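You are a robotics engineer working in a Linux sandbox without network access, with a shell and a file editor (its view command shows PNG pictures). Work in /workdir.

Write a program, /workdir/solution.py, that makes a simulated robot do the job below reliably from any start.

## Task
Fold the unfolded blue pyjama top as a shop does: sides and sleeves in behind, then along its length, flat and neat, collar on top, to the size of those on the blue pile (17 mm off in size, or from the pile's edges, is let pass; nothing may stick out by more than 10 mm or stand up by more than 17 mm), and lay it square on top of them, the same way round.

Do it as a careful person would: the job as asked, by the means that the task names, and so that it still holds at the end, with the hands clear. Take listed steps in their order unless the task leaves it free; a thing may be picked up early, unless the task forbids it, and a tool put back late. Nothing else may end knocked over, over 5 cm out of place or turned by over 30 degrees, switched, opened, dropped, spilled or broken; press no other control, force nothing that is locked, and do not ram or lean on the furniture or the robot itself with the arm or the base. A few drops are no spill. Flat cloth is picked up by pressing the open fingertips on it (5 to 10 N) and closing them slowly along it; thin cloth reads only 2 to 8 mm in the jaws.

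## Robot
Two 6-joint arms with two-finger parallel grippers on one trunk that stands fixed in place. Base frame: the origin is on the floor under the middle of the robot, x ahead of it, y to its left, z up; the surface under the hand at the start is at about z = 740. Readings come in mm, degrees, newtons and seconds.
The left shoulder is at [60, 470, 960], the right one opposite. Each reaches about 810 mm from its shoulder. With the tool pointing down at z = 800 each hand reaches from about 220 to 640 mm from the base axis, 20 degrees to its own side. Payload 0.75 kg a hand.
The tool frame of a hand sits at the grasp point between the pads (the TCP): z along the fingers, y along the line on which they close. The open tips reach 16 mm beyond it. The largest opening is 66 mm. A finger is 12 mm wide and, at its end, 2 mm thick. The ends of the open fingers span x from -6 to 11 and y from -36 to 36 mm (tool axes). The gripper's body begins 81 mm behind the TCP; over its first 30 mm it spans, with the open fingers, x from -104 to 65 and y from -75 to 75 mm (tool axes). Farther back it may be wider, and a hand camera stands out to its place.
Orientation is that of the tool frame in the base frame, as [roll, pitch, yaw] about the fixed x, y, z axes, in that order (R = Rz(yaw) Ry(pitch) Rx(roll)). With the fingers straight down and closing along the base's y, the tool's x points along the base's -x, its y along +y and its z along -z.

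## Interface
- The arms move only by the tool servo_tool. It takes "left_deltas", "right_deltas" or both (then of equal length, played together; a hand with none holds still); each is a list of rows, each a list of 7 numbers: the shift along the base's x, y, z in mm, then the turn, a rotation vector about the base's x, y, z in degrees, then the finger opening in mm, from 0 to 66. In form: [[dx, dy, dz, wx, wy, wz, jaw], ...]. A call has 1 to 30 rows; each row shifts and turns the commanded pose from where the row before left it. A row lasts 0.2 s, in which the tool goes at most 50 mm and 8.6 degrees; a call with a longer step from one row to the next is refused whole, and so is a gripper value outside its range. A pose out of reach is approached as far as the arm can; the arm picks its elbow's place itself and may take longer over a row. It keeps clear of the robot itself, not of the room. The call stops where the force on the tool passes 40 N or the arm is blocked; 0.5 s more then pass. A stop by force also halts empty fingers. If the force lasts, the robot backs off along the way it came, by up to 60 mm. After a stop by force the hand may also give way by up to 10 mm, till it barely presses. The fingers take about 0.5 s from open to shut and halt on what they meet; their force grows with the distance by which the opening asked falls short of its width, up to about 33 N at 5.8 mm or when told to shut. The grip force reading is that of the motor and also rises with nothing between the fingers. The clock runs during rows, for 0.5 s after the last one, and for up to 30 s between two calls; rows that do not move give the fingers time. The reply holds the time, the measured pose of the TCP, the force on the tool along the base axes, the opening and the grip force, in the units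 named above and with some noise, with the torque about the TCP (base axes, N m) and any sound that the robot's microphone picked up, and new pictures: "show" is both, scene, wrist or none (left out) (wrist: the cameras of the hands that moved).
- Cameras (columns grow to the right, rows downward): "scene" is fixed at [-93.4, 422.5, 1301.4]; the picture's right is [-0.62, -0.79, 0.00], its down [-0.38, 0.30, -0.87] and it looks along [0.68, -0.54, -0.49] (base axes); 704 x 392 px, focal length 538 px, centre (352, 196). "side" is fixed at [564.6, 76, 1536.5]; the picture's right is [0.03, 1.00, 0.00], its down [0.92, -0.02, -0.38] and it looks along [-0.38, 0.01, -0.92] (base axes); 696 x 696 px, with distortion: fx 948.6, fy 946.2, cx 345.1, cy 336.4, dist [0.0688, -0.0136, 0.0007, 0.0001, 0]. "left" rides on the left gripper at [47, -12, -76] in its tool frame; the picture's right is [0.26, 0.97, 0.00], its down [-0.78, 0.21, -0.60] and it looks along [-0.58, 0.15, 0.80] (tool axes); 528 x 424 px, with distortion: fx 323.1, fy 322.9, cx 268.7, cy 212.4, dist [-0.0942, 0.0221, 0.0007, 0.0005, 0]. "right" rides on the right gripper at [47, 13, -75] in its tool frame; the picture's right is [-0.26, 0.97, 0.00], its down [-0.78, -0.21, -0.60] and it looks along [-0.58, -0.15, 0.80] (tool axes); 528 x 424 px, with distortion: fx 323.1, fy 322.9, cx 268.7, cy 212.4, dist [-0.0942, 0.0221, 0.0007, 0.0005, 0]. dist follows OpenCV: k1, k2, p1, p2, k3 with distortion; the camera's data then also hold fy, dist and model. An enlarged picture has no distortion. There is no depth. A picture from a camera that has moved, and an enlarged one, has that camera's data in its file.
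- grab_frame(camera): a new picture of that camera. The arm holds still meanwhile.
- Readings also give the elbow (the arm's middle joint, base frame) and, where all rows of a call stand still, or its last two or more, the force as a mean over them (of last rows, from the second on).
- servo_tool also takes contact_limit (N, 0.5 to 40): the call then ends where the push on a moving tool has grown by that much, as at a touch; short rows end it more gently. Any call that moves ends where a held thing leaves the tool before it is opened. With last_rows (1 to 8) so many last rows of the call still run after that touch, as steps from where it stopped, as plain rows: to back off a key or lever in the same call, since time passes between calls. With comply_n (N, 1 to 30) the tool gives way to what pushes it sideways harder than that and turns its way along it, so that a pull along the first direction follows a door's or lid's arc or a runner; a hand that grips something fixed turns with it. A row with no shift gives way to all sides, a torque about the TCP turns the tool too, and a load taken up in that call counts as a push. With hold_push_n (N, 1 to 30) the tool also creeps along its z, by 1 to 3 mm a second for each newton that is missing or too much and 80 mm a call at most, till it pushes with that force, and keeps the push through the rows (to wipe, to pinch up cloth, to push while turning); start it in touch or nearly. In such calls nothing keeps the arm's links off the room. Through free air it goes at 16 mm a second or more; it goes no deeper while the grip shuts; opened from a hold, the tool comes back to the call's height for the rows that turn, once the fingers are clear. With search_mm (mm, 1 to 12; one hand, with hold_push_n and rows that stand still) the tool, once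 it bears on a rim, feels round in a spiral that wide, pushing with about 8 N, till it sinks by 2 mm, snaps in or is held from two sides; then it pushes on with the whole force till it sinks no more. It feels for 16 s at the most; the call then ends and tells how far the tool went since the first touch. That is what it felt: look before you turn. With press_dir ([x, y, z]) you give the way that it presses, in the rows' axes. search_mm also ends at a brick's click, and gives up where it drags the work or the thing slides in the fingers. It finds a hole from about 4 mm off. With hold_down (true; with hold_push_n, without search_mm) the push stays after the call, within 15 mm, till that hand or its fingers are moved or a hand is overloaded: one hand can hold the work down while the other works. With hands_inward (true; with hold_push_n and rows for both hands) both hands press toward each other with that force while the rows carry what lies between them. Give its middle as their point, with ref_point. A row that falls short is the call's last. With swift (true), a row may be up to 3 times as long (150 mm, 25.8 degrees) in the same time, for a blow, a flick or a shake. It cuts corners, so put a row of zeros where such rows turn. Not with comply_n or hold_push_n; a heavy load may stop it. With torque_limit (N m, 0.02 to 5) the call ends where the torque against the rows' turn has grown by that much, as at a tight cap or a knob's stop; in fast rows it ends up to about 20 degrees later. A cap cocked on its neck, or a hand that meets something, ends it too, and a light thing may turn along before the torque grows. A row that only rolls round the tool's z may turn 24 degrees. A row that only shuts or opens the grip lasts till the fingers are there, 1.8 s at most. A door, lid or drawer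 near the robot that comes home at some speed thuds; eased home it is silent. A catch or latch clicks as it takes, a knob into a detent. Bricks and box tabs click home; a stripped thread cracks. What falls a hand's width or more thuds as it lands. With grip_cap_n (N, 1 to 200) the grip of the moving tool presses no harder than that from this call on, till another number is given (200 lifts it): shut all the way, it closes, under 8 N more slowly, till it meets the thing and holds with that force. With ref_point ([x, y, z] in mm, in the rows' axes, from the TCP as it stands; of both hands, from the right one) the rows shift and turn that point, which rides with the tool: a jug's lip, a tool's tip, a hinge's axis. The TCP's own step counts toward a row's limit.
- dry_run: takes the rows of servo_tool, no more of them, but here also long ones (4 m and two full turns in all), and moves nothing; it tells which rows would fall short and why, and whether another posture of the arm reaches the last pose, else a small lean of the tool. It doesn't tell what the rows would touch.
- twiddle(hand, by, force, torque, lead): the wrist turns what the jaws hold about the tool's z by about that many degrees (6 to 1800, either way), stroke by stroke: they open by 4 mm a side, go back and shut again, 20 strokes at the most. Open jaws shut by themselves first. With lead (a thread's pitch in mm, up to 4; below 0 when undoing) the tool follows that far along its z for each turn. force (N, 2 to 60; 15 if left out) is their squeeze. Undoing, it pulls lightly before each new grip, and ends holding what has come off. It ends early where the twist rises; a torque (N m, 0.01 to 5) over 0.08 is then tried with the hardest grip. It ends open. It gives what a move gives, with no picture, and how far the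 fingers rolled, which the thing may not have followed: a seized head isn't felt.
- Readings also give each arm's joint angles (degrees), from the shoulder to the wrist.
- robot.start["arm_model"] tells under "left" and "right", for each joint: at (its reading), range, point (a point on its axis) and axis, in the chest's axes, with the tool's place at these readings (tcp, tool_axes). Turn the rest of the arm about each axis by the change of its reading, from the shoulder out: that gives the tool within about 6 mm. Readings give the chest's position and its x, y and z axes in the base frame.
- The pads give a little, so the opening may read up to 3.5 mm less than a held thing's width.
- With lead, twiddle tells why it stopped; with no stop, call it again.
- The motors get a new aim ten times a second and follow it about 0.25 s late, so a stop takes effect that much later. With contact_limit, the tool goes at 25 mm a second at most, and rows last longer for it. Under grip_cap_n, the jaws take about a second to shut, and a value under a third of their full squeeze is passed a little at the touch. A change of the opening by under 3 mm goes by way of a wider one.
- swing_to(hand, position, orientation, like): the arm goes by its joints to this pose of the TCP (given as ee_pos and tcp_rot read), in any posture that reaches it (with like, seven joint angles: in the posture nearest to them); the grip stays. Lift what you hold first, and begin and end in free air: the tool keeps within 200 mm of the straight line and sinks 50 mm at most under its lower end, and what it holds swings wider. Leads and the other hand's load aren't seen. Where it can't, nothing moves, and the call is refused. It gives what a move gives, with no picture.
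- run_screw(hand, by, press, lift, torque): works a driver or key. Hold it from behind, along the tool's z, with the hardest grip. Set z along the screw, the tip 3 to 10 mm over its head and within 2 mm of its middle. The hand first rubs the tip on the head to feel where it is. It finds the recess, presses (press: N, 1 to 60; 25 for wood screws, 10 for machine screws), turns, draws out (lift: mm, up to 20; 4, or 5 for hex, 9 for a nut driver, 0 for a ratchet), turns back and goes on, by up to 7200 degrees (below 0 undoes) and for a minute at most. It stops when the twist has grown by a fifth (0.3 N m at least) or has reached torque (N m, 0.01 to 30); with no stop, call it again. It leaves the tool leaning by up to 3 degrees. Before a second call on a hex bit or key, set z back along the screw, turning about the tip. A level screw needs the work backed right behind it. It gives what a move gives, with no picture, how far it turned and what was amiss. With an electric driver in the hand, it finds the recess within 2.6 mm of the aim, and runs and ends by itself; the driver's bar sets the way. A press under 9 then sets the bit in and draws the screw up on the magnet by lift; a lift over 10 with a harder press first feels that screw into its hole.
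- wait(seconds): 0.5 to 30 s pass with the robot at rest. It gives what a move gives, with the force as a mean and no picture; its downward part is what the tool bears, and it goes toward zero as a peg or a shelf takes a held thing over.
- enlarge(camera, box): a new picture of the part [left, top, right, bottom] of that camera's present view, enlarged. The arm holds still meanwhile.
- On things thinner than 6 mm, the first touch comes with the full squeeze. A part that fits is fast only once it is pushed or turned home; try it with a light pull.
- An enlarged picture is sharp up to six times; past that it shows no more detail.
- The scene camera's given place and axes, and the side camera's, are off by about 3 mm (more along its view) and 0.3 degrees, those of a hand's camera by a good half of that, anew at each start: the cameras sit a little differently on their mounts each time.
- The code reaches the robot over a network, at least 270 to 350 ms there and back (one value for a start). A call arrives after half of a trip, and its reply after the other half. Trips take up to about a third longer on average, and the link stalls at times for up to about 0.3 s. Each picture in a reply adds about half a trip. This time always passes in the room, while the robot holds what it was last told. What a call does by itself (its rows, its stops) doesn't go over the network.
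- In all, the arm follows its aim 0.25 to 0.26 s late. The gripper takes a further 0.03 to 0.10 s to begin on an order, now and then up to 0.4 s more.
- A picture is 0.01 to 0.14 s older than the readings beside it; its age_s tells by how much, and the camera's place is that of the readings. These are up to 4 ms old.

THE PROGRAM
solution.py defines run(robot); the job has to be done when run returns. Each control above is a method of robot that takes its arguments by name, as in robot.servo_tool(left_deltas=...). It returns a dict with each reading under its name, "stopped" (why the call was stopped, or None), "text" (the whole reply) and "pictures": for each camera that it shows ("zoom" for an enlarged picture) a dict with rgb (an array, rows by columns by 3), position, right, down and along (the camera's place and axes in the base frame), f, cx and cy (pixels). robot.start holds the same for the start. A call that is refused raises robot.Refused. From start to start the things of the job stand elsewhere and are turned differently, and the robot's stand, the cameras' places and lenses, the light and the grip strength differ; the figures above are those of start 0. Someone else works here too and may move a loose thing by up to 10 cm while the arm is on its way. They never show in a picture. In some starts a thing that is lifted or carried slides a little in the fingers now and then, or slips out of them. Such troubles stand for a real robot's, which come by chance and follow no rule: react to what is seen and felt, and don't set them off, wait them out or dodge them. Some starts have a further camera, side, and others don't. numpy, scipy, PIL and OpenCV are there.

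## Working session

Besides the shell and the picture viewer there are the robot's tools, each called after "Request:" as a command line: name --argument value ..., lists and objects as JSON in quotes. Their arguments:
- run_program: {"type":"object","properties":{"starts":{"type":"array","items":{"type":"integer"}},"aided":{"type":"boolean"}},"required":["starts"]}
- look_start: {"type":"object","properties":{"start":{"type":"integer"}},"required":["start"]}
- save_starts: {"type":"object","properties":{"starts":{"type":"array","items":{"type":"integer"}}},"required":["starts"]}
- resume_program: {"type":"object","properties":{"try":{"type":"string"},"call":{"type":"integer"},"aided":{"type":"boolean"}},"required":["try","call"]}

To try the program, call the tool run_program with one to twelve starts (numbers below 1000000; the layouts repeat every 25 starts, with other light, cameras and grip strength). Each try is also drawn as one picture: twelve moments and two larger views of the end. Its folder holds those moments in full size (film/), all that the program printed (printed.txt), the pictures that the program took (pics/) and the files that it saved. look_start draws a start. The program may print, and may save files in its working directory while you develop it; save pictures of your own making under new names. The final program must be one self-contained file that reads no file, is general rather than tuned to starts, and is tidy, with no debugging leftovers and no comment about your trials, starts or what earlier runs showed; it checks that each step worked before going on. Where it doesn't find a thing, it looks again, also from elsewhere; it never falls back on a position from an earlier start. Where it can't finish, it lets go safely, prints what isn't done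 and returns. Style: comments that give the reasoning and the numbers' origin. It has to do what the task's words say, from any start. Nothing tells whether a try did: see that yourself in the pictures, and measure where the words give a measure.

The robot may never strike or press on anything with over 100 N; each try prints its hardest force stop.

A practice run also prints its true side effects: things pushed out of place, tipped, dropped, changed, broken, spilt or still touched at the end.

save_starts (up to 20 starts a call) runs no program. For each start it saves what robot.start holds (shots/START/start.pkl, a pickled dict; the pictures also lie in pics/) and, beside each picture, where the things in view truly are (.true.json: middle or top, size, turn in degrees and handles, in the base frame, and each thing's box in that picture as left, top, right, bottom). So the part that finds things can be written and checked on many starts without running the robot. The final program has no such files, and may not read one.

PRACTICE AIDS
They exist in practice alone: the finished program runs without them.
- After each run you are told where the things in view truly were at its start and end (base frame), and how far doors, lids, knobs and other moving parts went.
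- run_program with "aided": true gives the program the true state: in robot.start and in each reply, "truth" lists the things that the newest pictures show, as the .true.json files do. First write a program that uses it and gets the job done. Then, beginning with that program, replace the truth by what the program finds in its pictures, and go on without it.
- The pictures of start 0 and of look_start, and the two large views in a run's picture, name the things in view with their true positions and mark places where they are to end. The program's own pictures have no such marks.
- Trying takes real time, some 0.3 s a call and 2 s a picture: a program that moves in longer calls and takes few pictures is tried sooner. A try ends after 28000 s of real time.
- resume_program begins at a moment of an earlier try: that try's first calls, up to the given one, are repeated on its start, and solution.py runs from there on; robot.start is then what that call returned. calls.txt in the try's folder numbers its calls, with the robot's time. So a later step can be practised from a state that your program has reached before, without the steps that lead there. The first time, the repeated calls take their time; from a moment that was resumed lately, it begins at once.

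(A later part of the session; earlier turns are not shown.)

View /workdir/pics/a.png

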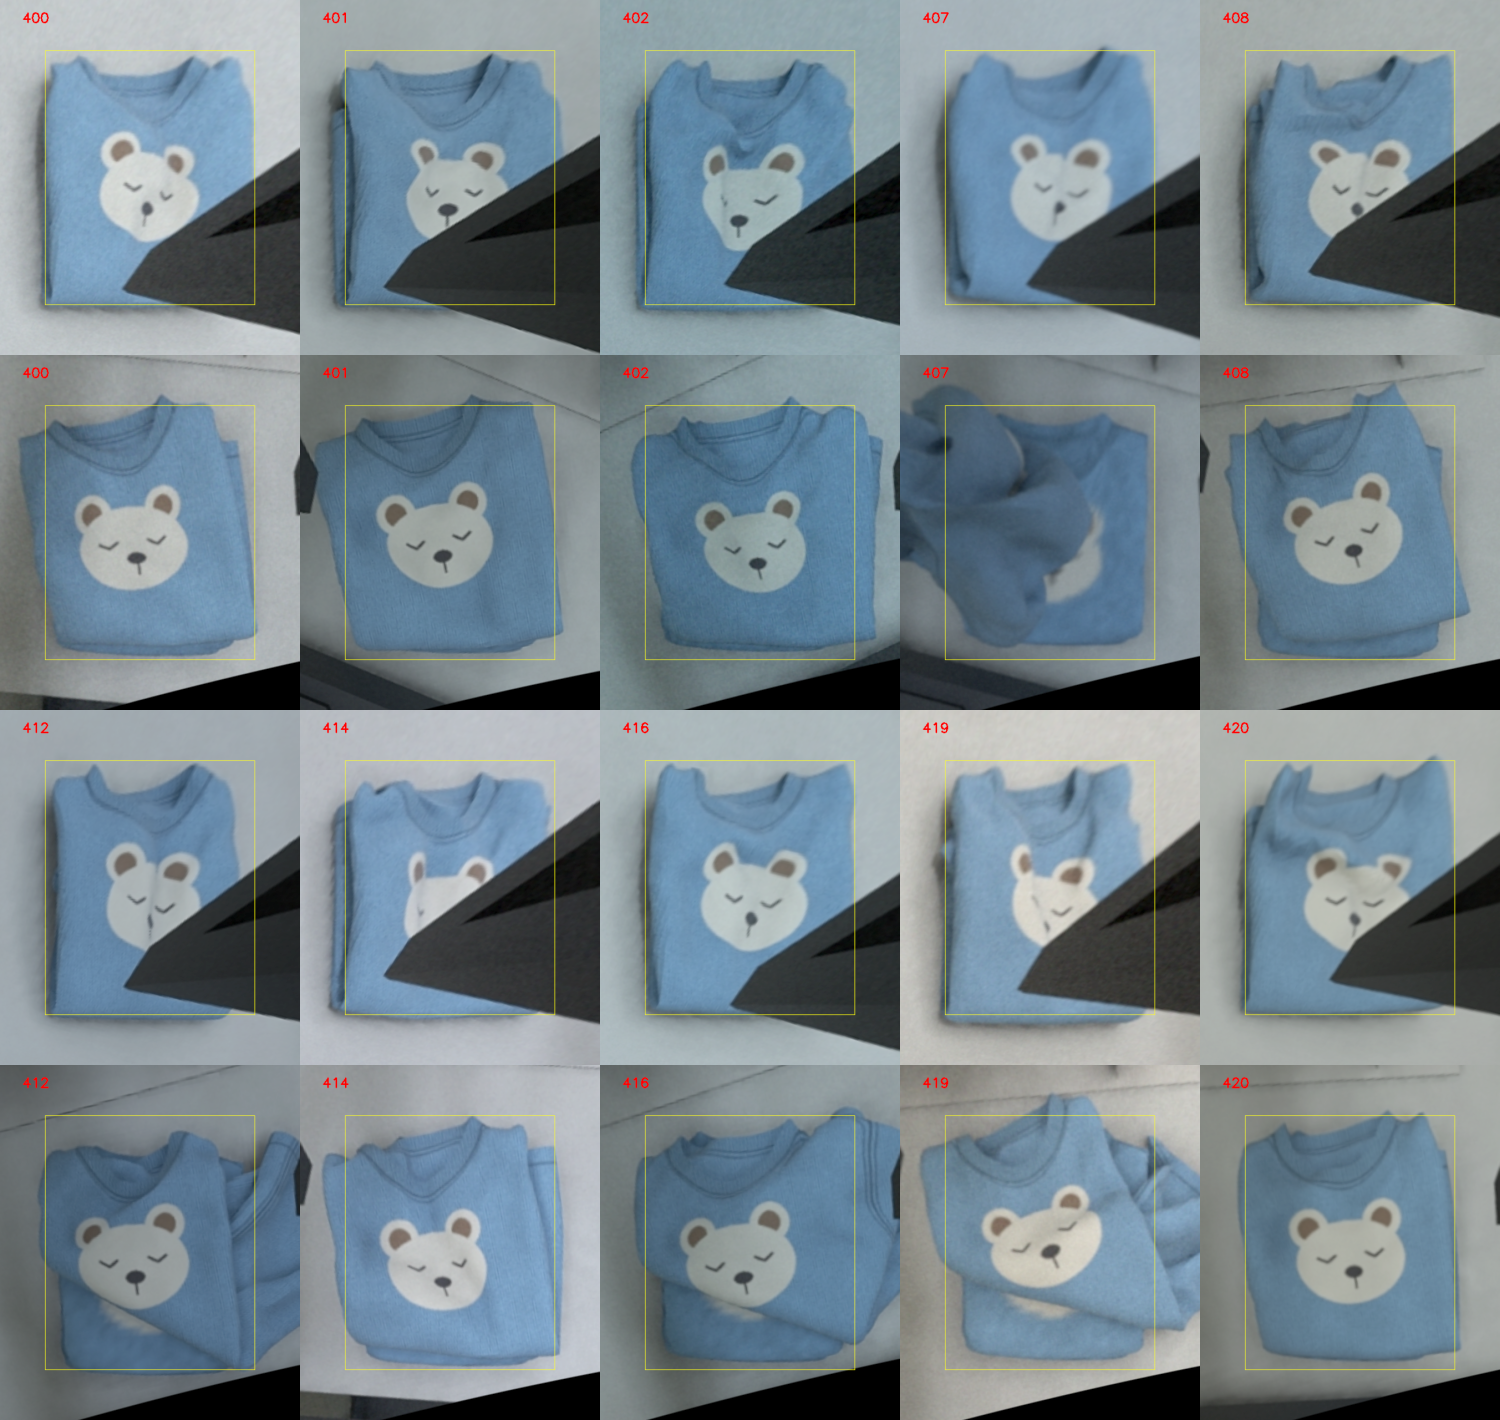

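```bash
cd /workdir; ls; ls dev; wc -l dev/*.py; cat mk.sh; cat dev/p5_task.py
```

```text
__pycache__
camfit.py
colors.py
dev
ev.py
fake.py
geo.py
jerr.py
jf4.py
jf5.py
jfit.py
jfit2.py
jfit3.py
kfit.py
mk.sh
mont.py
mos.py
off.py
pics
pk.py
plan.py
pv.py
runs
sheet.py
shots
shw.py
solution.py
st.py
start0
summ.py
t_cal.py
t_hem.py
t_model.py
t_pile.py
t_shape.py
tmpl.py
tr.py
cal.pkl
dbg.py
e1.py
e2.py
e3.py
e4.py
e5.py
e6.py
e7.py
e8.py
e9.py
kin.py
lib0.py
p1_arm.py
p2_vision.py
p3_shapes.py
p4_motion.py
p5_task.py
t1.py
t2.py
var.py
    51 dev/dbg.py
    21 dev/e1.py
    16 dev/e2.py
    73 dev/e3.py
   127 dev/e4.py
   153 dev/e5.py
   170 dev/e6.py
   161 dev/e7.py
   179 dev/e8.py
   203 dev/e9.py
    23 dev/kin.py
    50 dev/lib0.py
   152 dev/p1_arm.py
   224 dev/p2_vision.py
   100 dev/p3_shapes.py
    71 dev/p4_motion.py
   306 dev/p5_task.py
    20 dev/t1.py
    15 dev/t2.py
    22 dev/var.py
  2137 total
#!/bin/bash
cd /workdir; cat dev/p1_arm.py dev/p2_vision.py dev/p3_shapes.py dev/p4_motion.py $(for f in "$@"; do echo dev/$f.py; done) dev/dbg.py > solution.py; python3 -m py_compile solution.py; date


# ---------------------------------------------------------------- hands on cloth

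class Pinch:
    """A grip on an edge: the inner finger holds the cloth down at a spot while the outer one scoops the edge up."""

    def __init__(self, spot, outward, axes, width):
        self.spot, self.axes, self.width = spot, axes, width
        self.outward = axes[:, 1] * np.sign(axes[:, 1] @ outward)
        self.middle = spot + (width / 2 + 1) * self.outward * [1, 1, -1]    # the lower fingertip is level with the spot


def hover(rig, pinches, heights):
    """Come over the spots by stages; each stage takes out more of the arms' error."""
    mark("hover")   #dev
    for height in heights:
        views = rig.move({arm: [(p.middle + height * UP, p.axes, p.width)] for arm, p in pinches.items()},
                         show="wrist" if height == heights[-1] else "none", rest=1, gain=0.8)
    return views


def close_on(rig, pinches, force):
    """Press the open fingertips down and shut them slowly, the hands moving so that the inner finger stays put."""
    mark("down")   #dev
    rig.move({arm: [(p.middle + 6 * UP, p.axes, p.width)] for arm, p in pinches.items()}, pace=15, rest=1, gain=0)
    mark("press")   #dev
    # The push must be complete before the fingers shut, as the tool then sinks no farther: that takes 2 s.
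    rig.press({arm: [((p.middle - arm.pose()[0]) * [0.8, 0.8, 0], p.width)] + [(np.zeros(3), p.width)] * 9
               for arm, p in pinches.items()}, force)
    mark("close")   #dev
    rig.press({arm: [(p.outward * [-1, -1, 1] * p.width / 8, p.width * share) for share in (0.75, 0.5, 0.25, 0.0)]
               for arm, p in pinches.items()}, force, show=DEV_SHOW)
    late = [arm for arm in pinches if arm.gap > 15]
    if late:
        rig.press({arm: [(np.zeros(3), 0.0)] * 4 for arm in late}, force)


def let_go(rig, pinches):
    """Undo a poor grip: the outer finger goes back the way it came, and the hands rise."""
    mark("letgo")   #dev
    rig.move({arm: [(arm.aim[0] + 4 * UP + p.outward * p.width * share / 2, p.axes, p.width * share)
                    for share in (0.5, 1.0)] for arm, p in pinches.items()}, pace=15, rest=1, gain=0)
    rig.move({arm: [(arm.aim[0] + 50 * UP, p.axes, p.width)] for arm, p in pinches.items()}, rest=1)


# ---------------------------------------------------------------- looking round

def lookout(arm, x=330.0, y=190.0, z=1020.0):
    """A pose from which the hand's camera sees the middle of the table, with the hand well clear of it."""
    return np.array([x, arm.side * y, z]), tool(-arm.side * 35, 10, -arm.side * 90), WIDE_OPEN


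def survey(rig):
    return rig.move({arm: [lookout(arm)] for arm in rig.arms}, show="both", rest=1) + rig.grab("side")


def calibrate(rig):
    """Find the top, and with it the errors of arms and cameras: all views must show it in the same place."""
    mark("calibrate")   #dev
    views = rig.eyes.views(rig.robot.start)
    for x, y, z, yaw, lean in ((270, 140, 1150, 15, 0), (330, 160, 860, 50, 0), (430, 160, 900, 20, -15)):
        views += rig.move({arm: [(np.array([x, arm.side * y - 25.0, z]), tool(-arm.side * yaw, lean), WIDE_OPEN)]
                           for arm in rig.arms}, show="wrist", rest=1)
    guess = search(rig.eyes, views, top_outline(np.zeros(5)))
    top, _, matched = rig.eyes.fit(views, top_outline, [*guess, 0, 0], [50, 50, 10, 0.4, 0.4],
                                   gates=(60, 60, 45, 30, 20, 12, 8, 5, 4, 3, 3), calibrate=True)
    say("top", top, coverage(top_outline(top), matched), rig.eyes.table, rig.left.offset, rig.right.offset)   #dev
    for arm in rig.arms:
        arm.aim = arm.pose()
    return top


def look_down_on(rig, arm, pose):
    """From 380 mm up, leaned so that the camera looks straight down past the fingers."""
    return rig.move({arm: [(place_points([-10, -20 * arm.side, 1120], pose), tool(pose[2], -17, pose[2]), WIDE_OPEN)]},
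                    show="wrist", rest=1)


def find_pile(rig, arm, guess, ignore):
    views = look_down_on(rig, arm, guess)
    rough, fits = search(rig.eyes, views, pile_outline(np.zeros(4)), ignore), []
    for about in (0, 180):
        pile, _, matched = rig.eyes.fit(views, pile_outline, [*(rough + [0, 0, about]), 0], [20, 20, 8, 3],
                                        gates=(25, 15, 10, 6, 4, 3, 2.5))
        pile[2] = wrap(pile[2])
        fits.append((coverage(pile_outline(pile), matched), pile))
    share, pile = max(fits, key=lambda fit: fit[0])
    say("pile", pile, [f[0] for f in fits])   #dev
    return pile


# ---------------------------------------------------------------- the steps

HEM_X = 706.0
SLEEVE_BITE = 30.0
SLEEVE_U = -337.0
FOLD_V = 90.0
FOLD_DU = -21.0
SHOULDER_BITE = 25.0
SHOULDER_PITCH = 6.0
OVERLAP = 8.0
LAY_Z = 38.0
LAY_TWIST = -25.0
SWEEP = (30.0, 0.0, 32.0)
CARRY_BITE = 42.0
CARRY_U = 12.0
CARRY_WAY = [(-80, 130), (-20, 160), (25, 135), (55, 95), (72, 64)]
CARRY_PACE = 25.0


def square_up(rig, top, pile):
    """Slide the top, under two fingertips, till it lies straight ahead with its sleeve clear of the pile."""
    table = rig.eyes.table
    clear = pile[1] - 95 / np.cos(np.radians(pile[2])) + np.tan(np.radians(pile[2])) * (HEM_X - 337 - pile[0]) - 303
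    middle = place_points([-175, 0], top)[1]
    goal = np.array([max(HEM_X, top[0] + 5), min(np.clip(middle, -50, -25), clear), 0.0, *top[3:]])
    SPY.goal = goal   #dev

    def spot(arm, share, height=0.0):
        return place_points([-175, arm.side * (115 + 2 * share), table + height], top + (goal - top) * share)

    axes = {arm: arm.within_reach(spot(arm, 1), arm.within_reach(spot(arm, 0), tool())) for arm in rig.arms}
    mark("reach")   #dev
    rig.move({arm: [(spot(arm, 0, height), axes[arm], 0.0) for height in (70, 10)] for arm in rig.arms}, rest=1)
    count = int(max(np.linalg.norm(spot(arm, 1) - spot(arm, 0)) for arm in rig.arms) / 14) + 1
    mark("slide")   #dev
    rig.press({arm: [(np.zeros(3), 0.0)] * 6 + [((spot(arm, 1) - spot(arm, 0)) / count, 0.0)] * count
               for arm in rig.arms}, 4.0)
    rig.move({arm: [(arm.aim[0] + 35 * UP, axes[arm], 0.0)] for arm in rig.arms}, rest=1)
    mark("survey0")   #dev
    top, _, matched = rig.eyes.fit(survey(rig), top_outline, goal, [15, 15, 4, 0.01, 0.01], gates=(40, 25, 15, 10, 6, 4))
    say("squared", top, goal, coverage(top_outline(top), matched))   #dev
    return top


def take_sleeves(rig, top):
    def pinch(arm, pose):
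        return Pinch(place_points([SLEEVE_U, arm.side * (260 - SLEEVE_BITE), rig.eyes.table], pose),
                     heading(pose[2] + arm.side * 90), tool(pose[2]), SLEEVE_BITE + 14)

    empty = list(rig.arms)
    for attempt in range(3):
        pinches = {arm: pinch(arm, top) for arm in empty}
        views = hover(rig, pinches, (40,) if attempt else (90, 40))
        for arm in empty:
            use = np.arange(21) < 6 if arm.side > 0 else (np.arange(21) >= 14) & (np.arange(21) < 20)
            near, _, matched = rig.eyes.fit([view for view in views if view.arm is arm], top_outline, top,
                                            [4, 4, 1, 0.01, 0.01], gates=(15, 10, 6, 4), use=use)
            say("  refit", pinch(arm, near).spot - pinches[arm].spot, len(matched))   #dev
            pinches[arm] = pinch(arm, near)
        close_on(rig, pinches, 6.0)
        empty = [arm for arm in empty if arm.gap < (1.95 if attempt < 2 else 0.8)]
        if not empty:
            return
        let_go(rig, {arm: pinches[arm] for arm in empty})
    raise Trouble("a sleeve could not be picked up")


def fold_side(rig, arm, top):
    radius = 260 - SLEEVE_BITE - 2 - FOLD_V

    def on_arc(share):
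        angle = np.pi * share
        along = np.interp(share, [0, 0.2, 0.5, 0.8, 1], [0, 1.5, 5, 5, FOLD_DU])
        height = 8 + 10 * share + 0.6 * radius * np.sin(angle) * (1 - 0.3 * abs(np.cos(angle)))
        tip = place_points([SLEEVE_U + along, arm.side * (FOLD_V + radius * np.cos(angle)), rig.eyes.table + height], top)
        return tip, tool(top[2]), 0.0

    mark("over")   #dev
    rig.move({arm: [on_arc(share) for share in np.arange(1, 9) / 10]}, pace=40)
    rig.move({arm: [on_arc(0.9), on_arc(1.0)]}, pace=20, rest=1)
    (tip, axes), onward = arm.aim, heading(top[2] - arm.side * 90)
    mark("open")   #dev
    rig.move({arm: [(tip + 12 * onward, axes, 30.0)]}, pace=6, rest=1, gain=0)
    rig.move({arm: [(tip + 14 * onward + 45 * UP, axes, 30.0), lookout(arm, y=220, z=900)]}, pace=40)


def see_strip(rig, top):
    mark("survey1")   #dev
    strip, _, matched = rig.eyes.fit(survey(rig), strip_outline, [*top[:3]] + [95] * 6, [10, 10, 3] + [15] * 6,
                                     gates=(30, 20, 12, 8, 5, 4))
    say("strip", strip, coverage(strip_outline(strip), matched))   #dev
    return strip


def fold_lengthwise(rig, strip):
    table, arms = rig.eyes.table, rig.arms

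    def hand(arm, yaw, pitch, twist):
        return turn(pitch * heading(yaw - 90)) @ tool(yaw + arm.side * (90 - twist), 17, yaw - arm.side * 90)

    own = {arm: np.array([shoulder_line(half) + SHOULDER_BITE, arm.side * (half - 15), table])
           for arm, half in zip(arms, strip[[5, 8]])}
    pinches = {arm: Pinch(place_points(own[arm], strip), heading(strip[2] + 180),
                          turn(-arm.side * 15 * UP) @ hand(arm, strip[2], SHOULDER_PITCH, 0), SHOULDER_BITE + 16)
               for arm in arms}
    empty = list(arms)
    for attempt in range(3):
        hover(rig, {arm: pinches[arm] for arm in empty}, (45,) if attempt else (100, 45))
        close_on(rig, {arm: pinches[arm] for arm in empty}, 7.0)
        empty = [arm for arm in empty if arm.gap < 2.0]
        if not empty:
            break
        let_go(rig, {arm: pinches[arm] for arm in empty})
    else:
        raise Trouble("a shoulder could not be picked up")
    start, middle = np.mean(list(own.values()), axis=0)[:2]
    span = own[rig.left][1] - middle

    def at(arm, pose, along, height, pitch, twist, across=0.0, jaw=0.0):
        tip = place_points([along, arm.side * span + across, table + height], pose)
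        return tip, arm.within_reach(tip, hand(arm, pose[2], pitch, twist), pose[2] - arm.side * 90), jaw

    mark("raise")   #dev
    views = rig.move({arm: [(pinches[arm].spot + 35 * UP, pinches[arm].axes, 0.0),
                            at(arm, strip, start - 43, 120, 12, 25, middle), at(arm, strip, start - 95, 150, 12, 25, middle)]
                      for arm in arms}, pace=35, show="both", rest=1) + rig.grab("side")
    guess = [*place_points([-171, 0.3 * (strip[3] - strip[6])], strip), strip[2], *(strip[3:5] + strip[6:8]) / 2]
    lower, _, matched = rig.eyes.fit(views, lower_outline, guess, [6, 8, 2.0, 3, 3], gates=(25, 20, 12, 8, 5, 4),
                                     use=np.arange(6) != 2)
    say("hem", lower, np.array(guess), len(matched))   #dev
    end = -(451 + start) + OVERLAP
    mark("flip")   #dev
    rig.move({arm: [at(arm, lower, -217, 212, 8, 25 + (LAY_TWIST - 25) / 3), at(arm, lower, -80, 175, 4, 25 + (LAY_TWIST - 25) * 2 / 3),
                    at(arm, lower, end - 3, LAY_Z + 20, 0, LAY_TWIST)] for arm in arms}, pace=150, gain=0.7)
    mark("lay")   #dev
    rig.move({arm: [at(arm, lower, end, LAY_Z, 0, LAY_TWIST)] for arm in arms}, pace=15, rest=1, gain=0)
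    mark("open2")   #dev
    out = 15 * np.sin(np.radians(-LAY_TWIST))
    rig.move({arm: [at(arm, lower, end + 14, LAY_Z, 3, LAY_TWIST, arm.side * out, 30.0)] for arm in arms}, pace=6, rest=1,
             gain=0, show=DEV_SHOW)
    mark("sweep")   #dev
    rig.move({arm: [at(arm, lower, end + 14 + SWEEP[0] * share, SWEEP[2], 3 + 10 * share, LAY_TWIST, arm.side * (out - SWEEP[1] * share), 30.0)
                    for share in (0.2, 1.0)] for arm in arms}, pace=10, gain=0, show=DEV_SHOW)
    mark("up2")   #dev
    rig.move({arm: [(arm.aim[0] + 70 * UP, arm.aim[1], 30.0), lookout(arm, 420, 130, 940)] for arm in arms}, pace=30)
    return lower


def see_packet(rig, lower):
    mark("survey2")   #dev
    packet, _, matched = rig.eyes.fit(survey(rig), packet_outline, [*place_points([-80, 0], lower), lower[2], 228, 185],
                                      [25, 10, 4, 20, 15], gates=(40, 30, 20, 12, 8, 5))
    say("packet", packet, coverage(packet_outline(packet), matched))   #dev
    return packet


def carry(rig, arm, packet, pile):
    table, side = rig.eyes.table, arm.side
    grip = packet[4] / 2 - CARRY_BITE

    def at(pose, across, height, along=CARRY_U):
        return (place_points([along, side * across, table + height], pose), tool(pose[2], 20, pose[2] - side * 90), 0.0)

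    spot, axes, _ = at(packet, grip, 0)
    pinch = {arm: Pinch(spot, heading(packet[2] + side * 90), axes, min((CARRY_BITE + 14) / np.cos(np.radians(20)), 66))}
    for attempt in range(3):
        hover(rig, pinch, (55,) if attempt else (110, 55))
        close_on(rig, pinch, 8.0)
        if 5.5 < arm.gap < 15:
            break
        let_go(rig, pinch)
    else:
        raise Trouble("the folded top could not be picked up")
    mark("hang")   #dev
    rig.move({arm: [at(packet, grip, 30), at(packet, grip + 15, 75)]}, pace=30, rest=1)
    first = at(pile, -165, 75)
    first[0][0] = max(first[0][0], 305)
    along = CARRY_U - 3
    mark("bring")   #dev
    rig.move({arm: [first, at(pile, *CARRY_WAY[0], along)]}, pace=40, gain=0.8)
    mark("lay3")   #dev
    rig.move({arm: [at(pile, *point, along) for point in CARRY_WAY[1:]]}, pace=CARRY_PACE, show="both", rest=1, gain=0)
    outward = heading(pile[2] + side * 90)
    mark("open3")   #dev
    rig.move({arm: [(arm.aim[0] + 20 * outward, arm.aim[1], 50.0)]}, pace=10, rest=2, gain=0)
    rig.move({arm: [(arm.aim[0] + 12 * outward + 70 * UP, arm.aim[1], 50.0)]}, pace=25)


def do_job(rig):
    top = calibrate(rig)
    arm, other = rig.left, rig.right
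    mark("pile0")   #dev
    pile = find_pile(rig, arm, np.array([350.0, 400.0, 0.0]), top_outline(top))
    pile = fake_pile(pile)   #dev
    top = square_up(rig, top, pile)
    take_sleeves(rig, top)
    fold_side(rig, other, top)
    fold_side(rig, arm, top)
    lower = fold_lengthwise(rig, see_strip(rig, top))
    packet = see_packet(rig, lower)
    rig.move({other: [lookout(other, 280, 300, 1000)]})
    mark("pile2")   #dev
    pile = find_pile(rig, arm, pile, packet_outline(packet))
    pile = fake_pile(pile)   #dev
    carry(rig, arm, packet, pile)
    mark("pile1")   #dev
    views = look_down_on(rig, arm, pile) + rig.grab("side")
    n, sd, m = rig.eyes.fit(views, lambda n: packet_outline(n, 42), np.r_[pile[:3], packet[3:]], [20, 20, 5, 15, 15], gates=(30, 20, 12, 8, 5))
    say('placed', np.r_[own_points(n, pile), n[2] - pile[2], n[3:]], 'cov', coverage(packet_outline(n), m))   #dev
    mark("pat")   #dev
    for v in (55, -55):
        rig.move({arm: [(place_points([45, v, rig.eyes.table + z], pile), tool(pile[2] + 90), 60.0) for z in (120, 56, 56, 120)]}, pace=25)
    mark("pile3")   #dev
    look_down_on(rig, arm, pile)
```

```bash
cd /workdir; cat dev/p1_arm.py dev/p4_motion.py
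```

```text
import numpy as np
import cv2
from scipy.spatial.transform import Rotation

UP = np.array([0.0, 0.0, 1.0])
TIP = 16.0            # the fingertips reach this far beyond the TCP
WIDE_OPEN = 66.0


class Trouble(Exception):
    """A step that could not be done; the text says which."""


def turn(rotvec_deg):
    return Rotation.from_rotvec(rotvec_deg, degrees=True).as_matrix()


def turn_of(matrix):
    return Rotation.from_matrix(matrix).as_rotvec(degrees=True)


def heading(angle_deg):
    """The level unit vector with this angle from the base's x."""
    return np.array([np.cos(np.radians(angle_deg)), np.sin(np.radians(angle_deg)), 0.0])


def angle_of(vector):
    return float(np.degrees(np.arctan2(vector[1], vector[0])))


def wrap(angle_deg):
    return (angle_deg + 180.0) % 360.0 - 180.0


def tool(yaw=0.0, lean=0.0, toward=0.0):
    """Tool axes: fingers down and closing along y, turned by yaw, then the tips leaned toward a heading."""
    return turn(lean * heading(toward - 90.0)) @ turn(yaw * UP) @ np.diag([-1.0, 1.0, -1.0])


class Arm:
    """One arm: its kinematics, the errors of its readings, and the command it was last given.

    The motors' readings are off by a fixed angle in each joint, which the
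    calibration finds. All planning is in true poses of the point between the
    fingertips; this class turns those into the rows of servo_tool.
    """

    JOINTS = [0, 1, 3, 4, 5, 6]     # the third entry of the readings is a dummy
    HAND = 216.0                    # from the wrist's joint to the fingertips, by the arm's model
    REACH = 586.0                   # of the wrist: 606 stretched, but the shoulder's range ends before that
    # Measured in free air: friction leaves each joint LAG degrees behind its command, and the
    # arm's weight adds SAG, and SAG_PER_MM for each mm that the hand reaches out from the joint.
    LAG = np.array([0.19, 0.92, 0.47, 0.14, 0.28, 0.2])
    SAG = np.array([0.0, 0.46, -0.3, 0.0, 0.0, 0.0])
    SAG_PER_MM = np.array([0.0, 0.0035, 0.0, 0.0015, 0.0, 0.0])

    def __init__(self, name, start):
        self.name = name
        self.side = 1.0 if name == "left" else -1.0
        model, chest = start["arm_model"][name], np.array(start["chest position"])
        self.at = np.array(model["at"])[self.JOINTS]
        axis = np.array(model["axis"])[self.JOINTS]
        self.axis = axis / np.linalg.norm(axis, axis=1)[:, None]
        self.point = np.array(model["point"])[self.JOINTS] + chest
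        self.limits = np.array(model["range"])[self.JOINTS].T
        self.tcp0 = np.array(model["tcp"]) + chest
        self.axes0 = Rotation.from_matrix(np.array(model["tool_axes"]).T).as_matrix()
        self.shoulder = self.point[1]
        self.offset = np.zeros(6)       # true joint angles less read ones
        self.drag = np.zeros(6)         # -1..1: the way each joint last moved
        self.bias = np.zeros(6)         # what the command needs beyond friction and weight
        self.jaw = WIDE_OPEN
        self.read(start)
        self.reset_command()

    def forward(self, joints):
        """TCP, tool axes and Jacobian (mm and degrees per degree)."""
        rot, shift, axes, points = np.eye(3), np.zeros(3), [], []
        for axis, point, step in zip(self.axis, self.point, turn(self.axis * (joints - self.at)[:, None])):
            axes.append(rot @ axis)
            points.append(rot @ point + shift)
            shift = shift + rot @ (point - step @ point)
            rot = rot @ step
        tcp, axes = rot @ self.tcp0 + shift, np.array(axes)
        return tcp, rot @ self.axes0, np.vstack([np.radians(np.cross(axes, tcp - np.array(points))).T, axes.T])

    def inverse(self, tcp, axes, joints):
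        """Joint angles for a pose, by damped Newton steps from a guess, and what is left of the error."""
        weight = np.array([1.0, 1.0, 1.0, 3.0, 3.0, 3.0])     # a degree counts as 3 mm, the hand being 200 mm long
        for _ in range(30):
            place, rot, jacobian = self.forward(joints)
            error = np.r_[tcp - place, turn_of(axes @ rot.T)] * weight
            if np.abs(error).max() < 0.03:
                break
            jacobian = jacobian * weight[:, None]
            step = np.linalg.solve(jacobian.T @ jacobian + 0.01 * np.eye(6), jacobian.T @ error)
            joints = np.clip(joints + step / max(1.0, np.abs(step).max() / 15.0), *self.limits)
        return joints, float(np.linalg.norm(error))

    def within_reach(self, tip, axes, toward=None):
        """These tool axes, the tips leaned away from the shoulder (or toward a heading) as far as the reach demands."""
        toward = angle_of(tip - self.shoulder) if toward is None else toward
        for lean in range(60):
            leaned = turn(lean * heading(toward - 90.0)) @ axes
            if np.linalg.norm(tip - self.shoulder - self.HAND * leaned[:, 2]) < self.REACH:
                break
        return leaned

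    def read(self, reply):
        self.joints = np.array(reply[self.name + "_joint angles"])[self.JOINTS]
        self.gap = reply[self.name + "_finger_gap"]
        self.force = np.array(reply[self.name + "_force"])

    def pose(self):
        """The true point between the fingertips and the true tool axes."""
        tcp, axes, _ = self.forward(self.joints + self.offset)
        return tcp + TIP * axes[:, 2], axes

    def lead(self, joints):
        """By how many degrees the command has to run ahead of these joint angles."""
        levers = np.degrees(self.forward(joints)[2][2])
        return self.LAG * self.drag + self.SAG + self.SAG_PER_MM * levers + self.bias

    def rows(self, path, stride=1.0):
        """Rows for a path of (tip, axes, jaw), the command running ahead by each joint's lag."""
        rows, joints = [], self.joints
        for tip, axes, jaw in path:
            goal = self.inverse(tip - TIP * axes[:, 2], axes, joints + self.offset)[0] - self.offset
            self.drag = np.clip(self.drag + (goal - joints) / 0.3, -1.0, 1.0)
            joints = goal
            place, rot, _ = self.forward(joints + self.lead(joints))
            shift, spin = place - self.command[0], turn_of(rot @ self.command[1].T)
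            share = stride / max(stride, np.linalg.norm(shift) / 49.5, np.linalg.norm(spin) / 8.5)    # a row's limits
            self.command = (self.command[0] + share * shift, turn(share * spin) @ self.command[1])
            self.aim, self.jaw = (tip, axes), float(np.clip(jaw, 0.0, WIDE_OPEN))
            rows.append([*(share * shift).tolist(), *(share * spin).tolist(), self.jaw])
        return rows

    def learn(self, gain):
        """After a move through free air: take in by how much the joints missed their command."""
        commanded = self.inverse(*self.command, self.joints)[0]
        miss = commanded - self.joints - self.lead(self.joints)
        if self.unsure:     # the robot has changed the command's height by an amount that shows only now
            sunk = (self.forward(self.joints)[2] @ miss)[2]
            self.command, self.unsure = (self.command[0] - sunk * UP, self.command[1]), False
        else:
            self.bias += gain * miss

    def reset_command(self):
        """At the start and after a stop, the command is where the arm stands."""
        self.command = self.forward(self.joints + self.lead(self.joints))[:2]
        self.aim, self.unsure = self.pose(), True


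# ---------------------------------------------------------------- moving

class Rig:
    """The robot with its two arms and its eyes."""

    def __init__(self, robot):
        self.robot = robot
        self.left, self.right = Arm("left", robot.start), Arm("right", robot.start)
        self.arms = [self.left, self.right]
        self.eyes = Eyes(robot.start, {arm.name: arm for arm in self.arms})

    def take(self, reply):
        if "left_joint angles" in reply:
            for arm in self.arms:
                arm.read(reply)
        return self.eyes.views(reply)

    def grab(self, *cameras):
        return [view for camera in cameras if camera in self.eyes.cameras
                for view in self.take(self.robot.grab_frame(camera=camera))]

    @staticmethod
    def paths(ways, pace):
        """One pose a row through each arm's waypoints (tip, axes, jaw); the arms pass them together."""
        paths = {arm: [] for arm in ways}
        now = {arm: (*arm.aim, arm.jaw) for arm in ways}
        for k in range(max(len(way) for way in ways.values())):
            goals = {arm: way[min(k, len(way) - 1)] for arm, way in ways.items()}
            goals = {arm: (tip, arm.within_reach(tip, axes), jaw) for arm, (tip, axes, jaw) in goals.items()}
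            spins = {arm: turn_of(goals[arm][1] @ now[arm][1].T) for arm in ways}
            count = int(np.ceil(max(max(np.linalg.norm(goals[arm][0] - now[arm][0]) / pace,
                                        np.linalg.norm(spins[arm]) / 7.0, 1.0) for arm in ways) - 0.05))
            for arm, (tip, _, jaw) in goals.items():
                tip0, axes0, jaw0 = now[arm]
                paths[arm] += [(tip0 + (tip - tip0) * s, turn(spins[arm] * s) @ axes0, jaw)
                               for s in np.arange(1, count + 1) / count]
            now = goals
        return paths

    def move(self, ways, pace=42.0, show="none", rest=0, gain=0.5):
        """Go through the waypoints at pace mm a row, rest for some rows, and give the views asked for."""
        swift = pace > 50.0
        paths = {arm: path + path[-1:] * rest for arm, path in self.paths(ways, pace).items()}
        rows = {arm: arm.rows(path, 3.0 if swift else 1.0) for arm, path in paths.items()}
        count = len(next(iter(rows.values())))
        for first in range(0, count, 30):
            reply = self.robot.servo_tool(show=show if first + 30 >= count else "none", swift=swift,
                                          **{arm.name + "_deltas": r[first:first + 30] for arm, r in rows.items()})
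            views = self.take(reply)
            if reply["stopped"]:
                for arm in ways:
                    arm.reset_command()
                raise Trouble("a move was stopped: " + reply["stopped"])
        for arm in ways if gain else ():
            arm.learn(gain)
        return views

    def press(self, paths, force, show="none"):
        """Follow one (shift, jaw) a row while the tools press down with this force."""
        rows = {arm.name + "_deltas": [[*np.asarray(shift, float).tolist(), 0.0, 0.0, 0.0, float(jaw)]
                                       for shift, jaw in path] for arm, path in paths.items()}
        views = self.take(self.robot.servo_tool(hold_push_n=force, press_dir=[0, 0, -1], show=show, **rows))
        for arm, path in paths.items():
            # The robot has sunk the command by itself: some 1.5 mm for each newton, the joints being soft.
            arm.drag[1], arm.unsure = 1.0, True
            place = arm.command[0] + sum(shift for shift, _ in path)
            place[2] = arm.forward(arm.joints + arm.lead(arm.joints))[0][2] - 1.5 * force
            arm.command, arm.aim, arm.jaw = (place, arm.command[1]), arm.pose(), float(path[-1][1])
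        return views
```

```bash
cd /workdir; cat dev/p2_vision.py
```

```text
# ---------------------------------------------------------------- seeing

class View:
    """A picture, the place of its camera, and the points where blue cloth borders on the table."""

    def __init__(self, picture, camera, arm=None):
        self.camera, self.arm = camera, arm
        self.rgb = picture["rgb"]
        self.lens = np.array([[picture["f"], 0, picture["cx"]], [0, picture.get("fy", picture["f"]), picture["cy"]],
                              [0, 0, 1.0]])
        self.dist = np.array(picture.get("dist", np.zeros(5)), float)
        self.given = (np.array(picture["position"], float),
                      np.array([picture["right"], picture["down"], picture["along"]], float).T)
        if arm is not None:     # keep a hand camera's place in the tool's frame
            self.joints = arm.joints
            tcp, axes, _ = arm.forward(self.joints)
            self.given = (axes.T @ (self.given[0] - tcp), axes.T @ self.given[1])

    def segment(self, cast):
        """Sort the pixels; cast is the ratio of blue to red that this camera gives to white."""
        smooth = cv2.GaussianBlur(self.rgb.astype(np.float32), (0, 0), 0.9)
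        red, blue = smooth[..., 0] * cast, smooth[..., 2]
        # The cloth has 1.73 times as much blue as red and the table as much of each; the
        # robot's black parts stay under 58 of 255.
        self.lit = smooth.max(axis=2) > 58
        self.cloth = cv2.morphologyEx(((blue > 1.32 * red) & self.lit).astype(np.uint8), cv2.MORPH_OPEN,
                                      np.ones((3, 3), np.uint8))
        self.bare = self.lit & (blue < 1.2 * red)
        contours = [c[:, 0] for c in cv2.findContours(self.cloth, cv2.RETR_LIST, cv2.CHAIN_APPROX_NONE)[0]
                    if len(c) > 60]
        pixels = np.vstack([c[::3] for c in contours] + [np.zeros((0, 2))]).astype(np.float32)
        along = np.vstack([(np.roll(c, -3, 0) - np.roll(c, 3, 0))[::3] for c in contours] + [np.zeros((0, 2))])
        outward = np.c_[-along[:, 1], along[:, 0]] / np.maximum(np.linalg.norm(along, axis=1), 1e-6)[:, None]
        self.edge = self.outward = np.zeros((0, 3))
        if len(pixels) == 0:
            return
        # Across a true edge the surplus of blue falls to nothing while red rises; where a
        # finger hides the cloth, red falls too. The edge is where half of the surplus is gone.
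        steps = np.arange(-4.0, 5.1, 1.0)
        probe = (pixels[:, None] + steps[:, None] * outward[:, None]).astype(np.float32)
        surplus, reds = (cv2.remap(layer, probe, None, cv2.INTER_LINEAR, borderValue=0) for layer in (blue - red, red))
        inside, outside = surplus[:, :2].mean(axis=1), surplus[:, -2:].mean(axis=1)
        good = (inside > 15) & (outside < 0.35 * inside)
        good &= (reds[:, -2:].min(axis=1) > 1.1 * reds[:, :2].mean(axis=1)) & (reds[:, 0] > 0)
        good &= reds.min(axis=1) > 0.55 * reds[:, 0]
        level = (surplus - outside[:, None]) / np.maximum(inside - outside, 1.0)[:, None]
        shift = steps[0] - 0.5 + np.clip(2.0 * level - 0.5, 0.0, 1.0).sum(axis=1)
        if good.any():
            pixels = (pixels + shift[:, None] * outward)[good]
            self.edge = self.rays(pixels)
            self.outward = self.rays(pixels + outward[good]) - self.edge

    def rays(self, pixels):
        """Directions through pixels, in the camera's axes."""
        flat = cv2.undistortPoints(np.asarray(pixels, float).reshape(-1, 1, 2), self.lens, self.dist)[:, 0]
        return np.c_[flat, np.ones(len(flat))]

    def place(self, mount):
        """Put the camera where it truly is, given the error of its mount (a shift and a turn)."""
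        self.origin, self.axes = self.given[0] + mount[:3], turn(mount[3:]) @ self.given[1]
        self.frame = np.eye(3)
        if self.arm is not None:
            self.tcp, self.frame, self.jacobian = self.arm.forward(self.joints + self.arm.offset)
            self.origin, self.axes = self.tcp + self.frame @ self.origin, self.frame @ self.axes

    def on_plane(self, rays, height):
        """Where rays meet a level plane, and their course for each mm of height."""
        ways = rays @ self.axes.T
        drift = ways / np.minimum(ways[:, 2:], -1e-3)
        return self.origin + drift * (height - self.origin[2]), drift

    def sample(self, layer, points):
        """A layer of the picture at points of the room; 0 where they are out of view."""
        local = (points - self.origin) @ self.axes
        depth = np.maximum(local[..., 2], 1e-3)
        x, y = local[..., 0] / depth, local[..., 1] / depth
        r2 = np.minimum(x * x + y * y, 4.0)
        k1, k2, p1, p2, _ = self.dist
        grow = 1 + k1 * r2 + k2 * r2 * r2
        u = self.lens[0, 0] * (x * grow + 2 * p1 * x * y + p2 * (r2 + 2 * x * x)) + self.lens[0, 2]
        v = self.lens[1, 1] * (y * grow + 2 * p2 * x * y + p1 * (r2 + 2 * y * y)) + self.lens[1, 2]
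        grid = np.clip(np.stack([u, v], axis=-1), -9.0, 9999.0).astype(np.float32)
        grid[r2 >= 4.0] = -9.0
        return cv2.remap(layer, grid, None, cv2.INTER_LINEAR, borderValue=0)


def place_points(points, pose):
    """Points of a thing's own frame in the base frame; pose is x, y and the turn in degrees."""
    points = np.array(points, float)
    points[..., :2] = points[..., :2] @ turn(pose[2] * UP)[:2, :2].T + pose[:2]
    return points


def own_points(points, pose):
    return (np.asarray(points, float)[..., :2] - pose[:2]) @ turn(pose[2] * UP)[:2, :2]


def nearest_side(ground, drift, outward, polygon, use=None):
    """For each ray the nearest side of an anticlockwise polygon that faces the same way as its edge.

    A ray meets the table at ground and lies drift farther on for each mm of height.
    Gives the side, how far along it the ray passes, its outward normal and the distance.
    """
    sides = np.roll(polygon, -1, axis=0) - polygon
    heights, sides = polygon[:, 2] + sides[:, 2] / 2, sides[:, :2]
    normals = np.c_[sides[:, 1], -sides[:, 0]] / np.linalg.norm(sides, axis=1)[:, None]
    offsets = ground[:, None] + drift[:, None] * heights[:, None] - polygon[:, :2]
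    share = np.clip((offsets * sides).sum(axis=2) / (sides * sides).sum(axis=1), 0.0, 1.0)
    distance = np.linalg.norm(offsets - share[..., None] * sides, axis=2)
    distance[outward @ normals.T < 0.7 * np.linalg.norm(outward, axis=1)[:, None]] = 1e4
    if use is not None:
        distance[:, ~use] = 1e4
    side, each = distance.argmin(axis=1), np.arange(len(ground))
    return side, share[each, side], normals[side], distance[each, side]


class Eyes:
    """Takes pictures and fits outlines to them, and with the outlines the errors of arms and cameras."""

    # How far off each thing may be: a joint's reading in degrees, a camera's mount in mm and degrees.
    JOINT_SPREAD = [1.0, 0.8, 1.0, 2.5, 2.0, 2.0]
    HAND_MOUNT_SPREAD = [1.5, 1.5, 1.5, 0.25, 0.25, 0.25]
    FIXED_MOUNT_SPREAD = [3.0, 3.0, 5.0, 0.3, 0.3, 0.3]

    def __init__(self, start, arms):
        self.arms = arms
        self.cameras = list(start["pictures"])
        self.slots, spread = {}, []
        for key, values in ([((name, "joints"), self.JOINT_SPREAD) for name in arms]
                            + [((c, "mount"), self.HAND_MOUNT_SPREAD if c in arms else self.FIXED_MOUNT_SPREAD)
                               for c in self.cameras] + [("table", [2.0])]):
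            self.slots[key] = slice(len(spread), len(spread) + len(values))
            spread += values
        self.errors = np.zeros(len(spread))
        self.certainty = np.diag(np.array(spread) ** -2.0)
        self.cast = {}
        for camera, picture in start["pictures"].items():      # the white table is the reddest thing in view
            pixels = cv2.GaussianBlur(picture["rgb"].astype(np.float32), (0, 0), 1.5).reshape(-1, 3)
            grey = pixels[np.abs(np.log((pixels[:, 2] + 1) / (pixels[:, 0] + 1))) < 0.3]
            white = grey[grey[:, 0] > np.percentile(grey[:, 0], 93)]
            self.cast[camera] = float(np.median(white[:, 2] / white[:, 0]))

    @property
    def table(self):
        return 740.0 + float(self.errors[self.slots["table"]][0])

    def views(self, reply):
        found = []
        for camera, picture in reply["pictures"].items():
            view = View(picture, camera, self.arms.get(camera))
            view.segment(self.cast[camera])
            found.append(view)
        self.place(found)
        return found

    def place(self, views):
        for name, arm in self.arms.items():
            arm.offset = self.errors[self.slots[name, "joints"]].copy()
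        for view in views:
            view.place(self.errors[self.slots[view.camera, "mount"]])

    def plan(self, views, points):
        """For a grid of points: 1 where the views show cloth, -1 where bare table, 0 where neither."""
        votes = sum(v.sample(v.cloth.astype(np.float32) - v.bare, points) for v in views)
        return np.clip(votes, -1.0, 1.0)

    def fit(self, views, outline, guess, spread, gates=(25, 12, 6, 4, 3), calibrate=False, use=None):
        """Fit the numbers of outline(numbers), corners with their heights over the table, to the views' edges.

        Gauss-Newton; edge points farther off than the gate of a round are left out.
        With calibrate, the errors of arms and cameras are fitted along and kept.
        Gives the numbers, their standard errors and the edge points that were matched.
        """
        guess, count = np.array(guess, float), len(self.errors)
        numbers, known = guess.copy(), self.errors.copy()
        free = slice(0 if calibrate else count, None)
        for gate in gates:
            self.place(views)
            polygon = outline(numbers)
            moves = np.stack([(outline(numbers + 0.01 * e) - polygon) / 0.01 for e in np.eye(len(numbers))], axis=-1)
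            normal = np.diag(np.r_[np.zeros(count), np.array(spread, float) ** -2.0])
            normal[:count, :count] = self.certainty
            pull = normal @ np.r_[known - self.errors, guess - numbers]
            matched = [np.zeros((0, 4))]
            for view in views:
                ground, drift = view.on_plane(view.edge, self.table)
                outward = view.on_plane(view.edge + view.outward, self.table)[0] - ground
                side, share, n, distance = nearest_side(ground[:, :2], drift[:, :2], outward[:, :2], polygon, use)
                near = distance < gate
                if near.sum() < 5:
                    continue
                ground, drift, outward, side, share, n = (a[near] for a in (ground, drift, outward, side, share, n))
                after = (side + 1) % len(polygon)
                points = ground + drift * (polygon[side, 2] * (1 - share) + polygon[after, 2] * share)[:, None]
                miss = ((points - polygon[side])[:, :2] * n).sum(axis=1)
                # How the miss changes when the ray is shifted, then when the camera is shifted and turned.
                slope = np.c_[n, -(n * drift[:, :2]).sum(axis=1)]
                rows = np.zeros((len(miss), len(pull)))
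                twist = np.radians(np.cross(points - view.origin, slope))
                rows[:, self.slots[view.camera, "mount"]] = np.c_[slope @ view.frame, twist @ view.frame]
                if view.arm is not None:
                    twist = np.radians(np.cross(points - view.tcp, slope))
                    rows[:, self.slots[view.camera, "joints"]] = np.c_[slope, twist] @ view.jacobian
                rows[:, self.slots["table"]] = -slope[:, 2:]
                moved = moves[side] * (1 - share)[:, None, None] + moves[after] * share[:, None, None]
                rows[:, count:] = -(moved * slope[..., None]).sum(axis=1)
                # A point is good to about a pixel, and to the cloth's thickness where seen at a slant. Its
                # neighbours share its error, so a picture counts as no more than 40 independent points.
                error2 = 0.5 + (outward * outward).sum(axis=1) * 0.5 + 2.0 * slope[:, 2] ** 2
                weight = (1 - (distance[near] / gate) ** 2) ** 2 / error2 * min(0.4, 40.0 / len(miss))
                normal += rows.T @ (rows * weight[:, None])
                pull -= rows.T @ (miss * weight)
                matched.append(np.c_[points[:, :2], side, miss])
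            covariance = np.linalg.inv(normal[free, free])
            step = covariance @ pull[free]
            numbers += step[-len(numbers):]
            if calibrate:
                self.errors += step[:count]
        if calibrate:
            self.certainty = np.linalg.inv(covariance[:count, :count])
        self.place(views)
        return numbers, np.sqrt(np.diag(covariance))[-len(numbers):], np.vstack(matched)
```

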